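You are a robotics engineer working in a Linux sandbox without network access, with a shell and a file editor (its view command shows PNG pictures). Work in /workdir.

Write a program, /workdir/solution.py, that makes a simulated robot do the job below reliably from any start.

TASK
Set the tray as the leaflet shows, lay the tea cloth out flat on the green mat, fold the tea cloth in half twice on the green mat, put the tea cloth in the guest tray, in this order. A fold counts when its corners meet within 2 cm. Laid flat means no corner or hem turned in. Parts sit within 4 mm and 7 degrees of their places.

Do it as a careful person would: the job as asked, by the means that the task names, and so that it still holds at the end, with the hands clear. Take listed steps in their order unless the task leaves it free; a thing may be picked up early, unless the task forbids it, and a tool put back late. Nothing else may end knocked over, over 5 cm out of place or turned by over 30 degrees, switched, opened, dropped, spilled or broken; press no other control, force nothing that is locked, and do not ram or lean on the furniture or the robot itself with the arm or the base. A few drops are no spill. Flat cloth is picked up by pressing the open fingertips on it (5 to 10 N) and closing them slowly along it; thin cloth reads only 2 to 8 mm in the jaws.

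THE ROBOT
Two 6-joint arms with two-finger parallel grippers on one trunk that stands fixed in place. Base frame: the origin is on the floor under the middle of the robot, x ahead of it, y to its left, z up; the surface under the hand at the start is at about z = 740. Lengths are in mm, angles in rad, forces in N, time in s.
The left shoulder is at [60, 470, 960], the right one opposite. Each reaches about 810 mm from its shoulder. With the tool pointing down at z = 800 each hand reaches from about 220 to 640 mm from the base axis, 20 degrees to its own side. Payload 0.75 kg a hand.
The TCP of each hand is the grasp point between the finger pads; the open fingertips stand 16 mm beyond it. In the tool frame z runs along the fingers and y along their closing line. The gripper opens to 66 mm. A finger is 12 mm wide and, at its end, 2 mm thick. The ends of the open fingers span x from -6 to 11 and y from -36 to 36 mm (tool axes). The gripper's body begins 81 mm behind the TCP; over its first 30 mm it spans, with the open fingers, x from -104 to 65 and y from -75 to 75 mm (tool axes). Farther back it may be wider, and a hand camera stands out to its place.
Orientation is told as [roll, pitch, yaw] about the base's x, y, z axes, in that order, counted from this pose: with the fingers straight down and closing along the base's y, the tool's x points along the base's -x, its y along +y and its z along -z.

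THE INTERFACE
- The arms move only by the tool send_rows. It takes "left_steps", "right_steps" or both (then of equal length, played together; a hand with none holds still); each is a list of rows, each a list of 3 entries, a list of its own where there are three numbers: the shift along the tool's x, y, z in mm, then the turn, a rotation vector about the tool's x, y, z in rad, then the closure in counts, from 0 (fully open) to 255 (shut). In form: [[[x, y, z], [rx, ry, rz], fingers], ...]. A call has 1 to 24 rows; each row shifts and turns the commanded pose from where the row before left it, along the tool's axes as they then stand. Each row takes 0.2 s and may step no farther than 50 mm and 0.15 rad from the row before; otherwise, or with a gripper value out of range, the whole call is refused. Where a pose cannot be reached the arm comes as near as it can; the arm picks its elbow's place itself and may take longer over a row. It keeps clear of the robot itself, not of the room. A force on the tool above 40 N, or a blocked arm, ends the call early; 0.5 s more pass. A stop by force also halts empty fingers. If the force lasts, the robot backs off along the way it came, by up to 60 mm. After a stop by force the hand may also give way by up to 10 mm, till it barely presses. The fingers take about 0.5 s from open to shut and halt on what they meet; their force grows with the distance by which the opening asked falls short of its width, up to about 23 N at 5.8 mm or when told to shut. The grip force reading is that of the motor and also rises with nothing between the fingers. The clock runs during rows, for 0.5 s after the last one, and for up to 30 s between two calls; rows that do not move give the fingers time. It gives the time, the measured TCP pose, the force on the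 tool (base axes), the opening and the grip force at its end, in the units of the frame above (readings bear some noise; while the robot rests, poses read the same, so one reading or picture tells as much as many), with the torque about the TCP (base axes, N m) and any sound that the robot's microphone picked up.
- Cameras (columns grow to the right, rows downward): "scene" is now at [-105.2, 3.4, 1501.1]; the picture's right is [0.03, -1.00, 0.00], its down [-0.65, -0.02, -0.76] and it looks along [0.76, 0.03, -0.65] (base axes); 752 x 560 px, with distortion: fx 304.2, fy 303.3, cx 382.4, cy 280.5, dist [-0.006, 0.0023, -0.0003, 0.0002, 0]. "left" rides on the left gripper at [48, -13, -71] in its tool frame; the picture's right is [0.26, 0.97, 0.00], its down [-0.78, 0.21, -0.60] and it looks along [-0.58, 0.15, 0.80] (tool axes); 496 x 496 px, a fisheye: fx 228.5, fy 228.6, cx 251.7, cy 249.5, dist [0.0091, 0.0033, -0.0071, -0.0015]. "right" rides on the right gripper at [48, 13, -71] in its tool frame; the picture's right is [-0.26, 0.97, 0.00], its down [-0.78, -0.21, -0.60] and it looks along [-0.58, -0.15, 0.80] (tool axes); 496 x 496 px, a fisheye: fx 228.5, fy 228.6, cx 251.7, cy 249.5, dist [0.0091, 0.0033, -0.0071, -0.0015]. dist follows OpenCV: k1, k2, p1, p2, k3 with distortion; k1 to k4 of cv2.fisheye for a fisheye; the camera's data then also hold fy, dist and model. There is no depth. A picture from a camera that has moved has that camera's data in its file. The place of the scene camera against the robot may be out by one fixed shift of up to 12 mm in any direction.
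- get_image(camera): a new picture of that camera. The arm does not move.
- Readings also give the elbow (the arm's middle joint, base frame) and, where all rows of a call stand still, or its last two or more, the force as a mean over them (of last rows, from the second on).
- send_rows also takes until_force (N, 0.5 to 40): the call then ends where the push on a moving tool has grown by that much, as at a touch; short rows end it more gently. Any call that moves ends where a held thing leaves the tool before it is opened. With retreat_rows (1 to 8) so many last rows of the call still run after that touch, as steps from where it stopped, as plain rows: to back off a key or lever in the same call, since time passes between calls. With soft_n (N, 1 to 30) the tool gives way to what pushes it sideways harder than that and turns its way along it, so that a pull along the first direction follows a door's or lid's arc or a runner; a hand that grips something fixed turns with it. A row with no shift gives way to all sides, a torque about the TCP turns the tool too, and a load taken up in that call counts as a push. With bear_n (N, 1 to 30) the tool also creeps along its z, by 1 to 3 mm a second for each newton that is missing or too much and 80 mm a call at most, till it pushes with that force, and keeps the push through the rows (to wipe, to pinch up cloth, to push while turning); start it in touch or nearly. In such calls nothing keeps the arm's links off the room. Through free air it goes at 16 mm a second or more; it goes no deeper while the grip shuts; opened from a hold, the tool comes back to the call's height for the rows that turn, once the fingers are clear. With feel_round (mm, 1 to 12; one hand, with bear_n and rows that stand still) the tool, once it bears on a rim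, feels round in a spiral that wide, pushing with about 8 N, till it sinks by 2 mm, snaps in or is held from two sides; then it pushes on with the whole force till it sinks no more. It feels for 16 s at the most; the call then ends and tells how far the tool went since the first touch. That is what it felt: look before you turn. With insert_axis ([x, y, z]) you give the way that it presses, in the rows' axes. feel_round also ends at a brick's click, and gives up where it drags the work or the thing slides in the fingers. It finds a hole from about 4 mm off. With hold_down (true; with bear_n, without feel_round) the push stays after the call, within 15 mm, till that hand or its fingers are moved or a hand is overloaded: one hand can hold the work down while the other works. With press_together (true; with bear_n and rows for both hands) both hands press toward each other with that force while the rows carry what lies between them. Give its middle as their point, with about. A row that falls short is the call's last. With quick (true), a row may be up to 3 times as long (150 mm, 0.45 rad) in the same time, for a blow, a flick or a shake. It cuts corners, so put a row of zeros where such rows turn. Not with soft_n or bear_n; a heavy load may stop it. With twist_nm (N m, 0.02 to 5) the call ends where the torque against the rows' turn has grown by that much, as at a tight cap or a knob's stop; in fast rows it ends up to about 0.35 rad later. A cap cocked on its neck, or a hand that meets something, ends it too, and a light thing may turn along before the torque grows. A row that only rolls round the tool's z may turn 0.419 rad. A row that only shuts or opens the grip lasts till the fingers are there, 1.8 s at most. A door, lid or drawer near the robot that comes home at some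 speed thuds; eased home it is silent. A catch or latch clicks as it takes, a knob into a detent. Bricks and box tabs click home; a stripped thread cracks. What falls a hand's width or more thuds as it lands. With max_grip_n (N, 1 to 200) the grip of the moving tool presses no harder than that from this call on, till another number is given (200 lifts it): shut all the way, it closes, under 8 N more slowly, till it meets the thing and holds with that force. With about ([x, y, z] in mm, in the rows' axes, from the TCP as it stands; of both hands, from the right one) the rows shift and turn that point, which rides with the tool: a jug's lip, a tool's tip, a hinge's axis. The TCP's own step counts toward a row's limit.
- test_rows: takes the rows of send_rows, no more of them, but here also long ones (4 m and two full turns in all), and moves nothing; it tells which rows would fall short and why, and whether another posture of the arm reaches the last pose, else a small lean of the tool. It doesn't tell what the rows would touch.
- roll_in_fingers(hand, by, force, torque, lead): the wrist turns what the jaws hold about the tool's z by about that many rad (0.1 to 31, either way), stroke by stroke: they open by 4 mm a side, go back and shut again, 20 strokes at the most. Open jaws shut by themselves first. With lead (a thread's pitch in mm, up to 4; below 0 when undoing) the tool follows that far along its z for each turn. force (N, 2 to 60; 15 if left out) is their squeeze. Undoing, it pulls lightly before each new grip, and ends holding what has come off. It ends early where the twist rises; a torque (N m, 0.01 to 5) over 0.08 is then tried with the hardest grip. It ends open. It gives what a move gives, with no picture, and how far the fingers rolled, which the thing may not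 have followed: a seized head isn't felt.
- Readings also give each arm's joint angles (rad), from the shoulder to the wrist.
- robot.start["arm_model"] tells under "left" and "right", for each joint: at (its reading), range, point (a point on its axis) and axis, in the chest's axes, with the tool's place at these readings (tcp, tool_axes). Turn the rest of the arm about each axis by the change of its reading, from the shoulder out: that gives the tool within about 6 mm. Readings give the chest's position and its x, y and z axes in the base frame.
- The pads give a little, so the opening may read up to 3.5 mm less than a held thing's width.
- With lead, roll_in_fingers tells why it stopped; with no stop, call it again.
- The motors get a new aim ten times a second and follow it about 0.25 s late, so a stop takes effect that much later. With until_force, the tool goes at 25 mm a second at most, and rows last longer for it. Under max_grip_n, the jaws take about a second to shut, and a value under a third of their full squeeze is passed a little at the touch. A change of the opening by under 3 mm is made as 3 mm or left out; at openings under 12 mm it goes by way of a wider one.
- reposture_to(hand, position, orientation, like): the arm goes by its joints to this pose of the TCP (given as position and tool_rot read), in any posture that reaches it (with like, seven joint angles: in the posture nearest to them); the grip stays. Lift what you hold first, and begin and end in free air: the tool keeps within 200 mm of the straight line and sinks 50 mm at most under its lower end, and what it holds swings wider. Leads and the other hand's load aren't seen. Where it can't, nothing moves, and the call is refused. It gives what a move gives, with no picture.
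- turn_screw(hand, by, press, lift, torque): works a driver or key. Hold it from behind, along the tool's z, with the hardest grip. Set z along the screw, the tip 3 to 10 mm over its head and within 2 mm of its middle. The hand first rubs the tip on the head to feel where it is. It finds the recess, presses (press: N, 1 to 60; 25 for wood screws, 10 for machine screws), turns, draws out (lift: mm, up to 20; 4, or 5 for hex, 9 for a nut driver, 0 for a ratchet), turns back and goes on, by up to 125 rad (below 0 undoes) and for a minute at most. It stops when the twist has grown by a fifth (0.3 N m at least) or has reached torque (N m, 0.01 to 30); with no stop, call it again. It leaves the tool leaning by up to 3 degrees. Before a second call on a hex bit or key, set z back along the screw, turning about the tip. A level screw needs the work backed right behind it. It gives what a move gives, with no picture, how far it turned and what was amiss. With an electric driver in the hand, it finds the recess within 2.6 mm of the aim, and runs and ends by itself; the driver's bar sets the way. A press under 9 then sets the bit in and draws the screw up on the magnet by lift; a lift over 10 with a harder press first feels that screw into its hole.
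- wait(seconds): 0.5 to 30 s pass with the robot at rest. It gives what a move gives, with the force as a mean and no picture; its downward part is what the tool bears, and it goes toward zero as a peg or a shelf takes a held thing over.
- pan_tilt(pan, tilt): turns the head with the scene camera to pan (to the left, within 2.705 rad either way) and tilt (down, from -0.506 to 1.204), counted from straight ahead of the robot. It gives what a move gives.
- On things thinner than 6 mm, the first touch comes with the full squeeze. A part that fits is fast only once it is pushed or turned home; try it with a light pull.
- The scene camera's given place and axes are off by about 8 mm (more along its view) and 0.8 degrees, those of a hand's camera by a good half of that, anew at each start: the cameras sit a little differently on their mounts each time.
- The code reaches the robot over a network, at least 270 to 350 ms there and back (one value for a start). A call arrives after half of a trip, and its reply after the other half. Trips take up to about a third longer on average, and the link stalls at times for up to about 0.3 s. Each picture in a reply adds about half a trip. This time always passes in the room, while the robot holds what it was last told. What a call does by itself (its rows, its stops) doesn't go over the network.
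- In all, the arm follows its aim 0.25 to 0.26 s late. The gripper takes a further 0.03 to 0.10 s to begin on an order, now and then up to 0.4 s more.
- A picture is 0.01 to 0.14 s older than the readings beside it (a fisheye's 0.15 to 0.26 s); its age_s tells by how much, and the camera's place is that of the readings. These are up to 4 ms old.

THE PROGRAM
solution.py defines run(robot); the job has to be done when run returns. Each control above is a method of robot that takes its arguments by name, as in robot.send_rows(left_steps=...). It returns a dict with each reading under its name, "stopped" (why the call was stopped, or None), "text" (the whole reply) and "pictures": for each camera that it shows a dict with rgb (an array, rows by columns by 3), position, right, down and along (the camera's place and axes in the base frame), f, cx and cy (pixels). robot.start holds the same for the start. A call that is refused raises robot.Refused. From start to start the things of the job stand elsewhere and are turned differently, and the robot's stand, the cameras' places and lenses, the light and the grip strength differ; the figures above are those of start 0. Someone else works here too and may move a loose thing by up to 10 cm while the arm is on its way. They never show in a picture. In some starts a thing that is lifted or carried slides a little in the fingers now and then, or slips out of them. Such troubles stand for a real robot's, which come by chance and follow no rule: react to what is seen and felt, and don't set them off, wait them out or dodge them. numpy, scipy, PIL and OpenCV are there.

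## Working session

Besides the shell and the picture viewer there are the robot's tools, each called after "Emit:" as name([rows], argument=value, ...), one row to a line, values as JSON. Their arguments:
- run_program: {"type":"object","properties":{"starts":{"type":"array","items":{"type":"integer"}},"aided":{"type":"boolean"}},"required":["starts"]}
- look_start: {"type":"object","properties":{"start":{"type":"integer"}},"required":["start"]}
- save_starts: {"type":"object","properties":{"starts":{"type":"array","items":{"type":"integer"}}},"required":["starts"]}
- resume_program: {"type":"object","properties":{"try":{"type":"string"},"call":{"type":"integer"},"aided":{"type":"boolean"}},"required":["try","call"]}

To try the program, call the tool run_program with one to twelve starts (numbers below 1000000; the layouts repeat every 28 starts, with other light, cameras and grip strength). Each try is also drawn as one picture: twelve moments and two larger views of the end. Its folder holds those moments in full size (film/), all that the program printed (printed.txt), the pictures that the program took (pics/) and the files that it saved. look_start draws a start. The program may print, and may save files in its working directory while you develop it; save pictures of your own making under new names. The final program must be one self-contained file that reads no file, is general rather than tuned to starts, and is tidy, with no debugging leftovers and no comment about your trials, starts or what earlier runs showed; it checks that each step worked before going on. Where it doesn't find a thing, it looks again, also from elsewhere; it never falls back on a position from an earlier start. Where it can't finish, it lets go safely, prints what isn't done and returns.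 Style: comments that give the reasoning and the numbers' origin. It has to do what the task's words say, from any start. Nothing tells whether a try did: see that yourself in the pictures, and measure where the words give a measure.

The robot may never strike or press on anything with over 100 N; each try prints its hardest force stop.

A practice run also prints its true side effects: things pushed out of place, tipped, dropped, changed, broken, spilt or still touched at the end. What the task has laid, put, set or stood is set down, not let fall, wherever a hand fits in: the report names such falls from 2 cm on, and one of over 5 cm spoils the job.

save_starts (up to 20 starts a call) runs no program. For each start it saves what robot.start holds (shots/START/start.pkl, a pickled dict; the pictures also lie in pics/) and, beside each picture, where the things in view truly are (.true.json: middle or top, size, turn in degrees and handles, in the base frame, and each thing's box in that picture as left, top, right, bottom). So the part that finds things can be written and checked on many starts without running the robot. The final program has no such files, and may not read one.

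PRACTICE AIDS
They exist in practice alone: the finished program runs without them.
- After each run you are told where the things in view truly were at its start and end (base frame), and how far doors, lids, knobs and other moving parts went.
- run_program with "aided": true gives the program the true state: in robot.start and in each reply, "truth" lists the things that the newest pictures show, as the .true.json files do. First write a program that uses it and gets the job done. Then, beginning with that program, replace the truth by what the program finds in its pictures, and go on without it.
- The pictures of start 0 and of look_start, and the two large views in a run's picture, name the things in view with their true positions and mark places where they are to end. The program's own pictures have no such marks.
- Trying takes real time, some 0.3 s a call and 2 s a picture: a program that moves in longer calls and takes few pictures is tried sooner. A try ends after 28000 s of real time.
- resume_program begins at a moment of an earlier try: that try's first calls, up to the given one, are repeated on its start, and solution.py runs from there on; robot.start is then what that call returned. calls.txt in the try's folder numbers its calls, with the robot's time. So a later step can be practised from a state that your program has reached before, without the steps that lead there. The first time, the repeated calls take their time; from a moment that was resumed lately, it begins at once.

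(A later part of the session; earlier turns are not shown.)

```bash
cd /workdir && wc -l src/*.py && cat src/84_folding.py
```

```text
   155 src/10_geometry.py
   162 src/20_pictures.py
   194 src/30_calibration.py
   325 src/40_arms.py
   114 src/50_room.py
   126 src/60_seeing_parts.py
   320 src/65_setting.py
   137 src/70_seeing_cloth.py
   264 src/80_cloth.py
   278 src/82_spreading.py
   262 src/84_folding.py
    78 src/86_cloth.py
  2415 total


# ----------------------------------------------------------------- folding
# A strip's or a packet's place has its x from the first crease to the hems. The crease
# lies toward the robot, so the strip runs from right to left.

HALF = CLOTH / 2
LOWEST_LEAN = 0.73      # leaning further, a gripper's body would meet the table
FOLD_GRIP = 49.0        # the cloth buckles in steps of a sixth of 100 mm; this takes three of them
FOLD_HANG = HALF - 16   # what hangs below the fingertips from a pinched fold line
FOLD_INSET = 17.0       # from an edge to the middle of the 12 mm wide fingertips
STRIP = np.array([HALF, CLOTH])


def outline_of(place, size):
    """Points round a rectangle."""
    corners = rectangle(place, size)
    return np.linspace(corners, np.roll(corners, -1, 0), 6, endpoint=False).reshape(-1, 2)


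def on_crease(lean):
    """The left hand's axes at a strip's crease, in the strip's axes: tilted out of the other's way."""
    return about_y(-lean) @ tool_axes(-np.pi / 2, CURL_TILT)


def on_hems(lean, slant):
    """The right hand's axes at its end: pointing along it, and by slant toward the crease."""
    return tool_axes(slant, lean, slant + np.pi / 2)


class Folding(Spreading):

    # ---- the first fold
    # Carried corner to corner, so stiff a cloth buckles into a Z. So the hands pinch the fold line
    # itself and lift it: both halves then hang side by side, equally long, and are laid down together.

    def fold_line(self, tips):
        """The pinches at the middles of the two side hems, whose ends are tips[hand], near one first."""
        poses = {}
        for hand, (near, far) in tips.items():
            inward = left_of(unit(far - near)) * -SIDE[hand]
            poses[hand] = self.touching(hand, (near + far) / 2 + FOLD_INSET * inward, bearing(inward), FOLD_GRIP)
        if not all(poses.values()):
            raise Trouble("there is no room to pinch the fold line")
        return poses

    def see_tips(self, tips, within):
        """Those corners anew, from each hand's own camera."""
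        seen = {}
        for hand, ends in tips.items():
            shape = Shape.seen(self.arms.look(hand), ends.mean(0), 420.0, scale=0.7)
            corners = [shape and shape.nearest(end, within) for end in ends]
            if not all(corners):
                raise Trouble("a corner of the tea cloth is not where it was")
            seen[hand] = shape, np.array([corner.tip for corner in corners])
        return seen

    def first_fold(self, shape):
        arms = self.arms
        tips = np.array([corner.tip for corner in shape.square()])
        tips = {"left": tips[[3, 2]], "right": tips[[0, 1]]}
        self.come_over({hand: arms.swung(hand, point + 120 * UP, axes) for hand, (point, axes) in self.fold_line(tips).items()}, FULL_OPEN)
        arms.grip(HANDS, [FULL_OPEN])
        seen = self.see_tips(tips, 20)
        poses = self.fold_line({hand: ends for hand, (_, ends) in seen.items()})
        for hand, (point, axes) in poses.items():      # the hem is seldom quite straight
            inward = heading(yaw_of(axes))
            poses[hand] = point + at((seen[hand][0].inside(point[:2], inward, FOLD_INSET) - point[:2]), 0.0), axes
        # A pinch that has taken one step of the cloth too many reads over 8 mm, and its fold would miss.
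        if self.pinch(poses, FOLD_GRIP, within=1.8) or max(arms.opening.values()) > 5:
            self.unpinch(HANDS, FOLD_GRIP)
            raise Trouble("the fold line could not be pinched evenly")
        pair = Pair(self.arms, self.room, poses)
        turned = wrap(self.mat[2] + np.pi / 2 - pair.start[3])
        low, high = self.free_width()
        # Leaning hands clear the robot's deck from x = 335 on.
        crease = np.array([max(335.0, self.mat[0] - MAT_SIZE[0] / 2 + 25),
                           np.clip(45.0, *sorted([min(low + HALF + 12, (low + high) / 2),
                                                  max(high - HALF - 12, (low + high) / 2)]))])

        def station(ahead, height):
            return pair.station(crease + ahead * heading(self.mat[2]), TABLE + height, turned)

        # Straight up first, so that both halves are drawn in alike. Then the hands lean back,
        # and the crease comes down flat instead of standing up between the fingers.
        pair.go([pair.station(pair.start[:2], TABLE + 165), station(FOLD_HANG + 50, 165), station(FOLD_HANG + 50, 175)], 12, (0, 0.6, 1.3))
        self.arms.grip(HANDS, [0] * 3)
        # The lower half lags behind by the bend under the fingers; a low drag draws it level.
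        down = np.r_[laying(station(FOLD_HANG + 50, 0), station(30, 18), FOLD_HANG - 6), [station(22, 9), station(0, 8)]]
        pair.go(down, 10, np.interp(down[:, 2] - TABLE, (18, 60, 150), (LOWEST_LEAN, 1.0, 1.3)))
        # The right hand bends its end of the crease up, so that a finger gets under it later.
        arms.move({"right": pair.paths([station(12, CURL[1])], CURL[0])["right"]}, SLOW, free=False)
        arms.grip(["right"], [30.0])
        arms.shift(["right"], lambda axes: (-25 * axes[:, 2], 70 * UP), SLOW)
        self.slip_off(["left"])

    def strip(self, shape):
        """The place of a cloth that lies neatly folded once; else None."""
        place = shape.place + [0, 0, 0 if shape.size[0] < shape.size[1] else -np.pi / 2]
        place[2] = wrap(place[2] + np.pi / 4, np.pi) - np.pi / 4
        corners = [shape.nearest(point, 25) for point in rectangle(place, STRIP)]
        if not all(corners):
            return None
        # Hems that miss each other by 20 mm make the strip 20 mm longer or 10 mm wider.
        tips = local(place, [corner.tip for corner in corners])
        widths, lengths = tips[[1, 2], 0] - tips[[0, 3], 0], tips[[3, 2], 1] - tips[[0, 1], 1]
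        self.measured = widths, lengths
        return place if (abs(widths - 149) < 13).all() and (abs(lengths - 300) < 17).all() else None

    # ---- the second fold
    # Two layers that hang free splay apart, and a pinch from above often misses the lower one. So the
    # strip is turned to point at the robot; the hands take its near end by the faces and turn it over
    # like a page, while the far end stays on the mat.

    def turned_place(self):
        """Where the strip is to lie for that: with its hems toward the tray."""
        low, high = self.free_width()
        return np.array([np.clip(self.mat[0], 450.0, 460.0), np.clip(-30.0, low + 100, max(high - 150, low + 100)), -np.pi / 2])

    def turn_strip(self, place, goal):
        """Stroke it round with a hand near each end, on the side that goes ahead."""
        places = np.linspace(place, goal, 8)
        for step in places[1:-1]:       # the corners swing out, and have to pass the basket
            for _ in range(12):
                step[1] -= 5 * (self.room.beside("basket", outline_of(step, STRIP)).min() < 4)
        way = np.sign(goal[2] - place[2])
        for count, along, ahead, hands in product((8, 5), (100, 85, 70), (30, 15), (HANDS, HANDS[::-1])):
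            # The fingers part a little on the way, to keep the strip taut.
            spread = np.linspace(along, along + 3, count)
            if self.stroke({hand: [world(step, [-s * way * ahead, s * y]) for step, y in zip(places, spread)]
                            for hand, s in zip(hands, (1, -1))}):
                return
        raise Trouble("there is no room to turn the strip")

    def take_curl(self, place):
        """The left hand takes the crease's upturned end, and raises it. The strip's end then slopes
        down from there to the hems' corners."""
        arms, yaw = self.arms, place[2]
        out, along = heading(yaw), left_of(heading(yaw))

        def astride(corner):
            pose = self.touching("left", corner + CURL_DEPTH * out + FOLD_INSET * along, yaw - np.pi / 2, CURL_GRIP, CURL_TILT)
            if pose is None:
                raise Trouble("there is no room to grip the crease")
            return pose[0] + 4 * UP, pose[1]

        corner = rectangle(place, STRIP)[0]
        near = self.close_up({"left": astride(corner)}, 70.0, 180.0)["left"]
        if near is None:
            raise Trouble("the crease's end is not where it was")
        end = near.inside(corner + 45 * out, along, 0.0) - 45 * out
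        point, axes = astride(near.inside(end + FOLD_INSET * along, out, 0.0) - FOLD_INSET * along)
        self.come_over({"left": (point + 35 * UP, axes)}, CURL_GRIP)
        arms.move({"left": (point, axes)}, SLOW)
        arms.glide(["left"], np.linspace(CURL_GRIP, 14, 6)[1:])
        arms.grip(["left"], [0, 0])
        if not arms.holds("left"):
            raise Trouble("the crease could not be gripped")
        arms.move({"left": [arms.swung("left", point + at(x * out, z), about_z(yaw) @ on_crease(lean))
                            for x, z, lean in RAISE]}, SLOW)

    def scoop(self, corner, yaw):
        """The right hand goes round the strip's end beside the left, where both layers are high, and slides
        nearly shut along it to the hems' corners, which lie about there. Returns whether it has both."""
        arms = self.arms
        holder = arms.pose("left")
        out, along = heading(yaw), left_of(heading(yaw))

        def scooping(xy, height, opening, slant=0.0):
            """With the lower fingertip at xy and that height."""
            axes = about_z(yaw) @ on_hems(LOWEST_LEAN, slant)
            return at(xy, TABLE + height) + upper(axes) * opening / 2, axes

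        self.come_over({"right": scooping(corner - 15 * out - 35 * along, 45, SCOOP_GRIP, SLANT)}, SCOOP_GRIP)
        arms.grip(["right"], [SCOOP_GRIP])
        near = Shape.seen(arms.look("right"), corner, 160.0, TABLE + 3, 0.5, 500)
        if near is None:
            raise Trouble("the hems' corners are not to be seen")
        corner = near.outmost(0.5 * out - along, corner, 50)
        edge = unit(holder[0][:2] - FOLD_INSET * along - corner)
        inward = -left_of(edge)
        for entry in np.arange(ENTRY, 44.0, -5.0):
            above, beside, under, narrow, end = path = [
                scooping(corner + a * edge + depth * inward, height, opening, slant) for a, depth, height, opening, slant in
                ((entry, -22, 30, SCOOP_GRIP, SLANT), (entry, -16, 5, SCOOP_GRIP, SLANT), (entry, 20, 5, SCOOP_GRIP, SLANT),
                 (entry, 20, COMB_HEIGHT, COMB_GRIP, SLANT), (22, 20, 6, COMB_GRIP, SLANT))]
            if all(self.fits("right", pose, SCOOP_GRIP) and hands_apart([holder, pose]) > 0 for pose in path):
                break
        else:
            raise Trouble("there is no room to grip the hems' corners")
        self.entry = entry
        arms.move({"right": [above, beside, under]}, SLOW)
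        self.note("under")
        arms.move({"right": narrow}, 3, opening=(SCOOP_GRIP, COMB_GRIP))       # the lower finger stays where it is
        self.note("narrow")
        arms.move({"right": end}, 5)
        arms.grip(["right"], [0, 0])
        self.note("shut")
        return arms.opening["right"] > 2.05        # one layer alone reads under 2 mm

    def note(self, tag):
        pass

    def page(self, foot, stations):
        """The hands' paths with the strip's end. foot is the place of the other end. A station is the
        fingertips' distance from that, their height, and the angle by which the end has turned over."""
        paths = {hand: [] for hand in HANDS}
        for distance, height, angle in stations:
            over = about_z(foot[2]) @ turn([-angle, 0, 0])
            # Near the mat the hands have to stay above the cloth, whichever face of it is up.
            for lowest in np.arange(LOWEST_LEAN, 0.1, -0.1):
                lean = np.pi / 2 - (np.pi / 2 - lowest) * np.cos(angle)
                poses = [self.arms.swung(hand, at(world(foot, [-SIDE[hand] * END_SPAN / 2, -distance]), TABLE + height), over @ axes)
                         for hand, axes in zip(HANDS, (on_crease(lean), on_hems(lean, SLANT)))]
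                if all(self.fits(hand, pose, 14.0) for hand, pose in zip(HANDS, poses)) and hands_apart(poses) > 0:
                    break
            else:
                raise Trouble("the hands can't reach where the strip has to go")
            for hand, pose in zip(HANDS, poses):
                paths[hand].append(pose)
        return paths

    def second_fold(self, place):
        arms, yaw = self.arms, place[2]
        self.take_curl(place)
        self.note("raised")
        if not self.scoop(world(place, np.array([HALF / 2, -HALF]) + DRAWN_IN), yaw):
            raise Trouble("the hems' corners could not be gripped together")
        # Lifting draws the far end in to where the hands reach it.
        foot = np.r_[world(place, [0, HALF]), yaw]
        goal = np.array([max(460.0, self.mat[0] - MAT_SIZE[0] / 2 + HALF + 15), *self.turned_place()[1:]])
        up = [self.page(foot, [(265, 60, 0.4)]), self.page(goal, LIFTED)]
        arms.move({hand: up[0][hand] + up[1][hand] for hand in HANDS}, SLOW)
        foot = self.see_foot(goal)
        shares = np.array([0.0, 0.22, 0.44, 0.6, 0.78, 0.89, 1.0]) * np.pi / 2
        stations = np.c_[HALF + 5 - (HALF + 5 - END_TAB) * np.sin(shares), 10 + 114 * np.cos(shares), np.pi / 2 + shares]
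        arms.move(self.page(foot, stations), SLOW)
        self.slip_off(HANDS)

    def see_foot(self, foot):
        """The place of the strip's far end, which lies about at foot."""
        self.arms.grip(HANDS, [0])
        shape = Shape.seen(self.arms.look("scene"), foot[:2], 320.0, least_area=3000)
        if shape is None:
            raise Trouble("the strip's far end is not to be seen")
        out, along = heading(foot[2]), left_of(heading(foot[2]))
        crease, hems = (shape.outmost(s * out + along, world(foot, [s * HALF / 2, 0]), 80) for s in (-1, 1))
        if abs(norm(hems - crease) - HALF) > 30:
            raise Trouble("the strip's far end does not lie flat")
        return np.r_[(hems + crease) / 2, bearing(hems - crease)]


CURL_GRIP, CURL_DEPTH, CURL_TILT = 44.0, 16.0, 0.4
CURL = (-0.6, 5.0)
RAISE = ((4, 30, 0.3), (10, 70, 0.7))
DRAWN_IN = np.array([-12.0, -3.0])      # how the corners move when the crease is raised
SCOOP_GRIP, COMB_GRIP, COMB_HEIGHT = 62.0, 9.0, 14.0
SLANT = 0.5
ENTRY = 70.0
LIFTED = ((175, 110, 0.9), (170, 145, 1.3))
END_TAB = 19.0
END_SPAN = 106.0
```

```bash
cd /workdir && cat src/80_cloth.py && cat src/86_cloth.py && cat dry.py
```

```text
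# ------------------------------------------------------ handling the cloth

PINCH_FORCE = 7.0       # N on the open fingertips; the task says 5 to 10
CORNER_GRIP = 42.0      # openings to pinch from: narrow at a corner, to gather little,
WIDE_GRIP = 58.0        # and wide where it is crumpled, so that all layers buckle
CORNER_TILT = 0.3       # keeps the grippers' bodies apart at the two ends of a hem
# How a hanging strip comes down taut while its foot stays put, from a catenary that
# friction just holds: the hand's way ahead and its height, as shares of the length.
LAYING = np.array([[0, 1.05], [0.17, 0.93], [0.35, 0.82], [0.52, 0.69], [0.68, 0.54], [0.8, 0.41],
                   [0.88, 0.29], [0.94, 0.18], [0.98, 0.08], [1, 0]])


def rising(start, end):
    """Stations from one to another, up first and across later."""
    shares = np.arange(1, 7)[:, None] / 6
    return start + shares ** np.array([1.5, 1.5, 0.8, 1.5, 1.5])[:len(start)] * (end - start)


def laying(start, end, length):
    """Stations that lay down what hangs by that length. What the way has beyond the length
    is used up early: brushing over the mat turns the hem backward, so that it can't tuck in."""
    way = norm((end - start)[:2])
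    brushed = np.minimum(np.linspace(0, 2.2, len(LAYING)), 1) * max(way - length, 0)
    ahead = LAYING[:, 0] * length + brushed
    stations = start + (ahead / ahead[-1])[:, None] * (end - start)
    stations[:, 2] = end[2] + LAYING[:, 1] * length
    return stations


def upper(axes):
    """The way from a leaning hand's middle to its upper finger; nil if both are level."""
    return axes[:, 1] * np.clip(axes[2, 1] / 0.4, -1, 1)


class Pair:
    """Both hands as they hold one line of the cloth. A station is that line's middle (x, y, z),
    its bearing from the right hand to the left, and its length."""

    def __init__(self, arms, room, poses, upright=False):
        self.arms, self.room = arms, room
        left, right = (poses[hand][0] for hand in HANDS)
        self.start = np.r_[(left + right) / 2, bearing(left - right), norm((left - right)[:2])]
        self.axes = {hand: tool_axes(yaw_of(axes), CORNER_TILT) if upright else axes
                     for hand, (_, axes) in poses.items()}

    def station(self, xy, z, turned=0.0):
        return np.r_[xy, z, self.start[3] + turned, self.start[4]]

    def paths(self, stations, leans=0.0):
        """The hands' poses at the stations, leaning back by so much; None if they can't reach or would meet."""
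        paths = {hand: [] for hand in HANDS}
        for (x, y, z, angle, span), lean in zip(stations, np.broadcast_to(leans, len(stations))):
            swing = turn(-lean * at(heading(angle), 0.0)) @ about_z(angle - self.start[3])
            poses = [self.arms.swung(hand, at([x, y] + SIDE[hand] * span / 2 * heading(angle), z),
                                     swing @ self.axes[hand]) for hand in HANDS]
            if not all(poses) or hands_apart(poses) < 0 or min(self.room.clearance(pose, 0.0) for pose in poses) < 3:
                return None
            for hand, pose in zip(HANDS, poses):
                paths[hand].append(pose)
        return paths

    def go(self, stations, speed, leans=0.0, **options):
        paths = self.paths(stations, leans)
        if paths is None:
            raise Trouble("the hands can't reach where the cloth has to go")
        self.arms.move(paths, speed, **options)


class ClothHands:
    """Looking at the cloth, pinching it, stroking it and letting it go."""

    def __init__(self, arms, room):
        self.arms, self.room = arms, room
        self.mat, self.tray = arms.calibration.value["mat"], arms.calibration.value["tray"]

    def survey(self):
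        """The cloth's outline from the scene camera, with the hands out of the way."""
        self.arms.park()
        scene = self.arms.look("scene")
        self.room.find_leaflet(scene, self.mat)
        self.room.find_basket(scene, self.tray)
        shape = Shape.seen(scene, self.mat[:2], (560, 1300))
        if shape is None:
            raise Trouble("the tea cloth is not to be seen")
        return shape

    def free_width(self):
        """The stretch of y over which the mat is free of the basket."""
        ys = self.mat[1] + np.arange(-200.0, 201.0, 2.0)
        xs = self.mat[0] + np.arange(-170.0, 171.0, 20.0)
        free = self.room.beside("basket", np.stack(np.meshgrid(xs, ys), -1)).min(1) > 0
        return ys[0], ys[np.argmin(np.r_[free, False]) - 1]

    def margin(self, points):
        """How far points lie inside the mat and off the basket."""
        return min((MAT_SIZE / 2 - abs(local(self.mat, points))).min(), self.room.beside("basket", points).min())

    def fits(self, hand, pose, opening):
        return pose is not None and self.arms.reaches(hand, pose) and self.room.clearance(pose, opening) > 2

    def come_over(self, poses, opening):
        """To low poses; from afar by way of a height that clears all on the table."""
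        paths = {}
        for hand, (point, axes) in poses.items():
            above = None
            if norm((self.arms.pose(hand)[0] - point)[:2]) > 100:
                above = self.arms.swung(hand, at(point + [0, 50 * SIDE[hand], 0], max(point[2], 880.0)), axes)
            paths[hand] = [above or (point, axes), (point, axes)]
        self.arms.move(paths, opening=opening)

    def close_up(self, poses, height, size):
        """Hover over the poses and outline the cloth there with each hand's own camera."""
        self.come_over({hand: self.arms.swung(hand, point + height * UP, axes) or (point + 45 * UP, axes)
                        for hand, (point, axes) in poses.items()}, FULL_OPEN)
        self.arms.grip(poses, [FULL_OPEN])
        return {hand: Shape.seen(self.arms.look(hand), point, size, point[2], size / 400, 1000)
                for hand, (point, _) in poses.items()}

    def touching(self, hand, xy, yaw, opening, liked=0.0):
        """Both fingertips on the cloth round xy, closing across yaw, and tilted as near to `liked` as
        reach and room allow. The tilt is about the closing line, so that both fingers press alike."""
        floor = TRAY_FLOOR if self.room.beside("tray", xy) < 0 else TABLE
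        for tilt in sorted(np.arange(-0.32, 0.86, 0.04), key=lambda tilt: abs(tilt - liked)):
            axes = tool_axes(yaw, tilt)
            # Tilted, a fingertip stands on its corner, 5 mm from its middle.
            point = at(xy, floor) - axes @ np.array([5.0, 0, 0.9]) * np.clip(tilt / 0.15, -1, 1)
            if self.arms.reaches(hand, (point, axes)) and self.arms.joints(hand, (point + 45 * UP, axes)) is not None \
                    and self.room.clearance((point, axes), opening, ["tray"] * (floor > TABLE)) > 4:
                return point, axes
        return None

    def corner_pose(self, hand, shape, corner, yaw, opening=CORNER_GRIP):
        """The pinch nearest to a corner that has both fingertips well on the cloth, or None.
        A pinch far from the tip would crumple it, so a narrow corner is first tried astride."""
        across = left_of(heading(yaw)) * (opening / 2 + 1)
        line = corner.tip + np.arange(-10, 11, 2)[:, None] * left_of(corner.inward)
        for inset in np.arange(22.0, 37.0 if opening == CORNER_GRIP else 80.0, 2.0):
            spots = line + inset * corner.inward
            margins = np.minimum(shape.depth(spots + across), shape.depth(spots - across))
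            if margins.max() > 5.5:
                return self.touching(hand, spots[margins.argmax()], yaw, opening, CORNER_TILT)
        spots = line + 24 * corner.inward
        if opening == CORNER_GRIP and abs(heading(yaw) @ corner.inward) > 0.65:
            return self.touching(hand, spots[shape.depth(spots).argmax()], yaw, opening, CORNER_TILT)
        return None

    def corner_poses(self, hand, shape, corner):
        """The best few pinches. Closing across the corner leaves the least crease; other ways
        serve where reach or room forbid that."""
        poses = []
        for twist in (0.0, 0.4, -0.4, 0.8, -0.8, np.pi / 2):
            for flip in (0.0, np.pi):
                pose = len(poses) < 5 and self.corner_pose(hand, shape, corner, bearing(corner.inward) + twist + flip)
                poses += [pose] if pose else []
        return poses

    def bear_down(self, poses, force):
        """From just above, press the fingertips on the cloth. Returns each aim's height over its pose."""
        self.arms.move({hand: (point - 2 * UP, axes) for hand, (point, axes) in poses.items()}, SLOW, free=False)
        return {hand: raised - 2 for hand, raised in self.arms.press(poses, force).items()}

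    def pinch(self, poses, opening, lift=20.0, within=np.inf):
        """Press the open fingertips on the cloth, close slowly and lift a little. Returns the hands
        that got nothing. within is how far off the hands may come down along their closing lines."""
        arms, aimed = self.arms, poses
        self.come_over({hand: (point + 30 * UP, axes) for hand, (point, axes) in poses.items()}, opening)
        for last in (False, False, True):
            self.bear_down(aimed, PINCH_FORCE)
            off = {hand: (arms.pose(hand)[0] - point) @ axes[:, 1] for hand, (point, axes) in poses.items()}
            aimed = {hand: (point - off[hand] * axes[:, 1], axes) for hand, (point, axes) in aimed.items() if abs(off[hand]) > within}
            if last or not aimed:
                break
            arms.move({hand: (arms.pose(hand)[0] + 4 * UP, axes) for hand, (_, axes) in aimed.items()}, SLOW)
            arms.move({hand: (point + 30 * UP, axes) for hand, (point, axes) in aimed.items()}, 14)
        # Under 12 mm the jaws go by way of a wider opening, so the last step is one jump.
        arms.glide(poses, np.linspace(opening, 14, 9)[1:])
        arms.grip(poses, [0, 0])
        arms.move({hand: (point + lift * UP, axes) for hand, (point, axes) in poses.items()}, SLOW)
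        return [hand for hand in poses if not arms.holds(hand)]

    def pinch_corners(self, corners, poses):
        """Pinch {hand: corner} at about these poses, each placed anew by a close look.
        Returns how far from the tips the hands hold."""
        insets = {}
        for opening in (CORNER_GRIP, WIDE_GRIP):
            for hand, near in self.close_up(poses, 70.0, 180.0).items():
                # A corner that stands up shows elsewhere from here than from the scene camera.
                on_cloth = near is not None and near.depth(poses[hand][0][:2]) > 0
                found = near and (near.nearest(corners[hand].tip, 25 if on_cloth else 45) or corners[hand])
                pose = found and self.corner_pose(hand, near, found, yaw_of(poses[hand][1]), opening)
                if not pose and not on_cloth:
                    raise Trouble("a corner of the tea cloth is not where it was")
                pose = pose or poses[hand]
                poses, insets[hand] = {**poses, hand: pose}, norm(pose[0][:2] - found.tip)
            poses = {hand: poses[hand] for hand in self.pinch(poses, opening)}
            if not poses:
                return insets
        raise Trouble("a corner of the tea cloth could not be pinched")

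    def unpinch(self, hands, opening):
        """The pinch backwards: pressing while the fingers open irons its crease out."""
        poses = {}
        for hand in hands:
            point, axes = self.arms.pose(hand)
            poses[hand] = self.touching(hand, point[:2], yaw_of(axes), opening, CORNER_TILT)
        pressing = {hand: pose for hand, pose in poses.items() if pose}
        if pressing and hands_apart([pressing.get(hand) or self.arms.pose(hand) for hand in HANDS]) > 2:
            self.bear_down(pressing, PINCH_FORCE - 1)
        self.arms.glide(hands, np.r_[np.linspace(14, opening, 6), opening, opening])
        self.back_off(hands)

    def let_go(self, hands):
        self.arms.grip(hands, [32.0])
        self.back_off(hands)

    def slip_off(self, hands):
        """Leaning hands let go: the lower finger stays while the jaws open, then slides out from under."""
        poses = {hand: self.arms.pose(hand) for hand in hands}
        poses = {hand: (point + 7 * upper(axes), axes) for hand, (point, axes) in poses.items()}
        self.arms.move(poses, 4, opening=14.0)
        self.arms.grip(hands, [14.0])
        # They right themselves as they back away, or the wrists would meet the trunk.
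        paths = {hand: [self.arms.swung(hand, point + rise * UP - back * unit(at(axes[:, 2], 0.0)),
                                        turn(righted * unit(np.cross(UP, axes[:, 2]))) @ axes)
                        for back, rise, righted in ((20, 16, 0.12), (33, 48, 0.25), (36, 95, 0.3))]
                 for hand, (point, axes) in poses.items()}
        for legs, opening in ((slice(0, 1), 14.0), (slice(1, 3), (14.0, 60.0))):
            self.arms.move({hand: [pose for pose in path[legs] if pose] for hand, path in paths.items() if any(path[legs])},
                           SLOW, opening)

    def back_off(self, hands):
        try:
            self.arms.shift(hands, lambda axes: (12 * UP, 20 * UP - 50 * axes[:, 2]), 14)
        except Crowded:
            self.arms.shift(hands, lambda axes: (25 * UP,), 14)

    def stroking(self, hand, points):
        """The ways to hold a hand with shut fingers on its way through these points, the plainest first."""
        outward = bearing(np.mean(points, 0) - SHOULDER[hand][:2])
        farthest = max(points, key=lambda xy: norm(xy - SHOULDER[hand][:2]))
        for twist, tilt in ((0.0, 0.0), (0.0, 0.5), (0.6, 0.3), (-0.6, 0.3), (1.2, 0.2), (-1.2, 0.2)):
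            pose = self.touching(hand, farthest, outward + twist, 0.0, tilt)
            tilt = pose and np.arcsin(pose[1][:2, 2] @ heading(outward + twist))
            path = pose and [self.touching(hand, xy, outward + twist, 0.0, tilt) for xy in points]
            if path and all(path):
                yield path

    def stroke(self, lines):
        """Press shut fingertips on the cloth and slide them through lines[hand]: the cloth clings
        to them more than to the mat. Returns whether there was room for that."""
        choices = product(*(self.stroking(hand, points) for hand, points in lines.items()))
        paths = next((dict(zip(lines, paths)) for paths in choices
                      if len(paths) == 1 or min(map(hands_apart, zip(*paths))) > 8), None)
        if paths is None:
            return False
        starts = {hand: path[0] for hand, path in paths.items()}
        self.come_over({hand: (point + 35 * UP, axes) for hand, (point, axes) in starts.items()}, 0.0)
        heights = self.bear_down(starts, PINCH_FORCE)
        self.arms.move({hand: [(point + (heights[hand] - 1) * UP, axes) for point, axes in path]
                        for hand, path in paths.items()}, SLOW, free=False)
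        self.back_off(paths)
        return True


# ------------------------------------------------- the cloth from start to end

class Cloth(Folding):

    def packet(self, shape):
        """The place of a cloth that lies neatly folded twice; else None."""
        self.measured = shape.size, shape.area / HALF ** 2
        return shape.place if (abs(shape.size - 157) < 22).all() and shape.area > 0.85 * HALF ** 2 else None

    def in_tray(self, shape):
        return (abs(local(self.tray, shape.outline) - COMPARTMENT) < COMPARTMENT_SIZE / 2 + 4).all()

    def into_tray(self, place, width):
        """Pinch the middle of the side toward the tray, where all four layers have their hems,
        and draw the packet into the tray with that side ahead. Lifted clear, it would fall open."""
        arms, inward = self.arms, left_of(heading(place[2]))

        def astride(edge):
            pose = self.touching("right", edge + (EDGE_DEPTH - EDGE_GRIP / 2) * inward, place[2], EDGE_GRIP)
            if pose is None:
                raise Trouble("there is no room to pinch the folded cloth")
            return {"right": pose}

        edge = world(place, [0, -width / 2])
        near = self.close_up(astride(edge), 70.0, 240.0)["right"]
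        if near is None:
            raise Trouble("the folded cloth is not where it was")
        start, axes = self.pinch_edges(astride(near.inside(edge, inward, 0.0)), inward, 4.4)["right"]
        if arms.opening["right"] < 2.8:
            raise Trouble("the folded cloth could not be pinched")
        box = np.r_[world(self.tray, COMPARTMENT), self.tray[2]]

        def station(xy, height, share, lean):
            swing = turn(at(lean * heading(box[2]), 0.0)) @ about_z(share * wrap(box[2] - place[2]))
            pose = arms.swung("right", at(xy, TABLE + height), swing @ axes)
            if not self.fits("right", pose, 14.0):
                raise Trouble("the way into the tray is not free")
            return pose

        # In line with the tray first, so that the packet trails straight over its rim.
        before = world(box, [0, min(150.0, local(box, start)[1] - 20)])
        arms.move({"right": [station(start[:2] + share * (before - start[:2]), height, share, lean) for share, height, lean in CARRY]
                   + [station(world(box, [0, y]), height, 1, lean) for y, height, lean in STOW]}, 10)
        self.slip_off(["right"])

    def fold_and_stow(self):
        """Each round looks at the cloth and takes the next step. A fold that has gone awry is
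        opened again by laying the cloth out anew."""
        folds = 0
        for _ in range(ROUNDS):
            try:
                shape = self.survey()
                packet = self.packet(shape) if folds == 2 else None
                strip = self.strip(shape) if folds else None
                if packet is not None and self.in_tray(shape):
                    return
                if packet is not None:
                    self.into_tray(packet, shape.size[1])
                elif strip is None:
                    folds = 0
                    shape = self.spread()
                    folds = 1
                    self.first_fold(shape)
                elif norm(rectangle(strip, STRIP) - rectangle(self.turned_place(), STRIP)).max() > 30:
                    self.turn_strip(strip, self.turned_place())
                else:
                    folds = 2
                    self.second_fold(strip)
            except Trouble as trouble:
                self.recover(trouble)
        raise Trouble("the tea cloth is not folded and in the tray")


ROUNDS = 20
CARRY = ((0.3, 30, 0.2), (0.65, 40, 0.4), (1.0, 50, 0.55))
STOW = ((60, 55, 0.65), (-10, 42, 0.72), (-47, 24, 0.72))
"dry run: fake robot that goes where it is told"
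from t21 import *
import time, sys
BASKETS=eval(open('exp/common2.py').read().split('BASKETS=')[1].split('\n')[0])
import json
def layout(n):
    f=glob.glob(f'shots/{n}/**/*scene.true.json',recursive=True)[0]; T=json.load(open(f)); T=T if isinstance(T,list) else T.get('things',T)
    return {t['name']:t for t in T}
def make(n,base=('085_start14/',113)):
    a,room=arms_at(*base); T=layout(n); m=np.array(T['green mat']['top'][:2],float)
    a.calibration.value=dict(a.calibration.value); a.calibration.value['mat']=np.r_[m,0.]; tr=np.r_[m+[-5,-330],0.]; a.calibration.value['tray']=tr
    room=S.Room(); room.put('tray',tr,S.TRAY_SIZE,S.TRAY_TOP)
    room.put('mug',np.r_[S.world(tr,[103,-50]),0],(60,60),860.,30.); room.put('bowl',np.r_[S.world(tr,[103,50]),0],(60,60),780.,30.)
    room.put('leaflet',(690+90,m[1],0),(180,432),1010.)
    if 'bamboo basket' in T:
        b=T['bamboo basket']; room.put('basket',np.r_[b['centre'][:2] if 'centre' in b else b['middle'][:2],np.radians(b.get('turn_deg',b.get('turn',-90))+90)],(185,205),770.,25.)
    a.calls=0; a.rows=0
    def send(aims,**o):
        a.calls+=1; a.rows+=len(list(aims.values())[0])
        for h,s in aims.items():
            a.aim[h],a.closure[h]=s[-1]; q=a.aim[h]; a.q[h]=q+S.sag(h,q); a.opening[h]=2.3 if a.closure[h]==255 else 66*(1-a.closure[h]/255); a.force[h]=np.array([0,0,8.])
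        return False
    a._send=send; a.look=lambda cam:None
    return S.Cloth(a,room)
class Fake(S.Shape):
    def _judge(s,c): c.striped=0
def fake(place,size): return Fake(None,np.linspace(S.rectangle(place,size),np.roll(S.rectangle(place,size),-1,0),80,endpoint=False).transpose(1,0,2).reshape(-1,2),742.)
def see(place,size): S.Shape.seen=classmethod(lambda *x,**k:fake(place,size))
if __name__=='__main__':
  for kv in sys.argv[2:]: exec(kv,S.__dict__)
  for n in (eval(sys.argv[1]) if len(sys.argv)>1 else range(28)):
    J=make(n); a=J.arms; low,high=J.free_width(); o=[]; goal=J.turned_place()
    place=np.array([max(335.,J.mat[0]-165)+68,np.clip(45.0,*sorted([min(low+162,(low+high)/2),max(high-162,(low+high)/2)])),0.])
    def f1(): flat=np.r_[J.mat[0],(low+high)/2,0]; see(flat,(300,300)); J.first_fold(fake(flat,(300,300)))
    def turn(): J.turn_strip(place,goal)
    def f2():
        see(goal+[0,6,0],(138,300)); J.see_foot=lambda g:g+[20,0,0]; so=J.slip_off
        J.slip_off=lambda h:(o.append([np.round(a.pose(k)[1][:2,2],2).tolist() for k in h]),so(h)); J.second_fold(goal); J.slip_off=so; o.append(J.entry)
    def tray():
        pk=np.array([max(460.,J.mat[0]-25)-55,goal[1],-np.pi/2]); see(pk,(155,155)); J.into_tray(pk,155)
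    for f in (f1,turn,f2)+(tray,)*hasattr(S,'TRAYOK'):
        try: a.closure=dict.fromkeys(S.HANDS,0); a.park(); f(); a.park()
        except S.Trouble as t:
            import traceback; o.append((str(t),[f.name+':%d'%f.lineno for f in traceback.extract_tb(t.__traceback__)[2:]])); J=make(n); a=J.arms
    print(n,J.mat[:2],int(high-low),o,flush=True)
```

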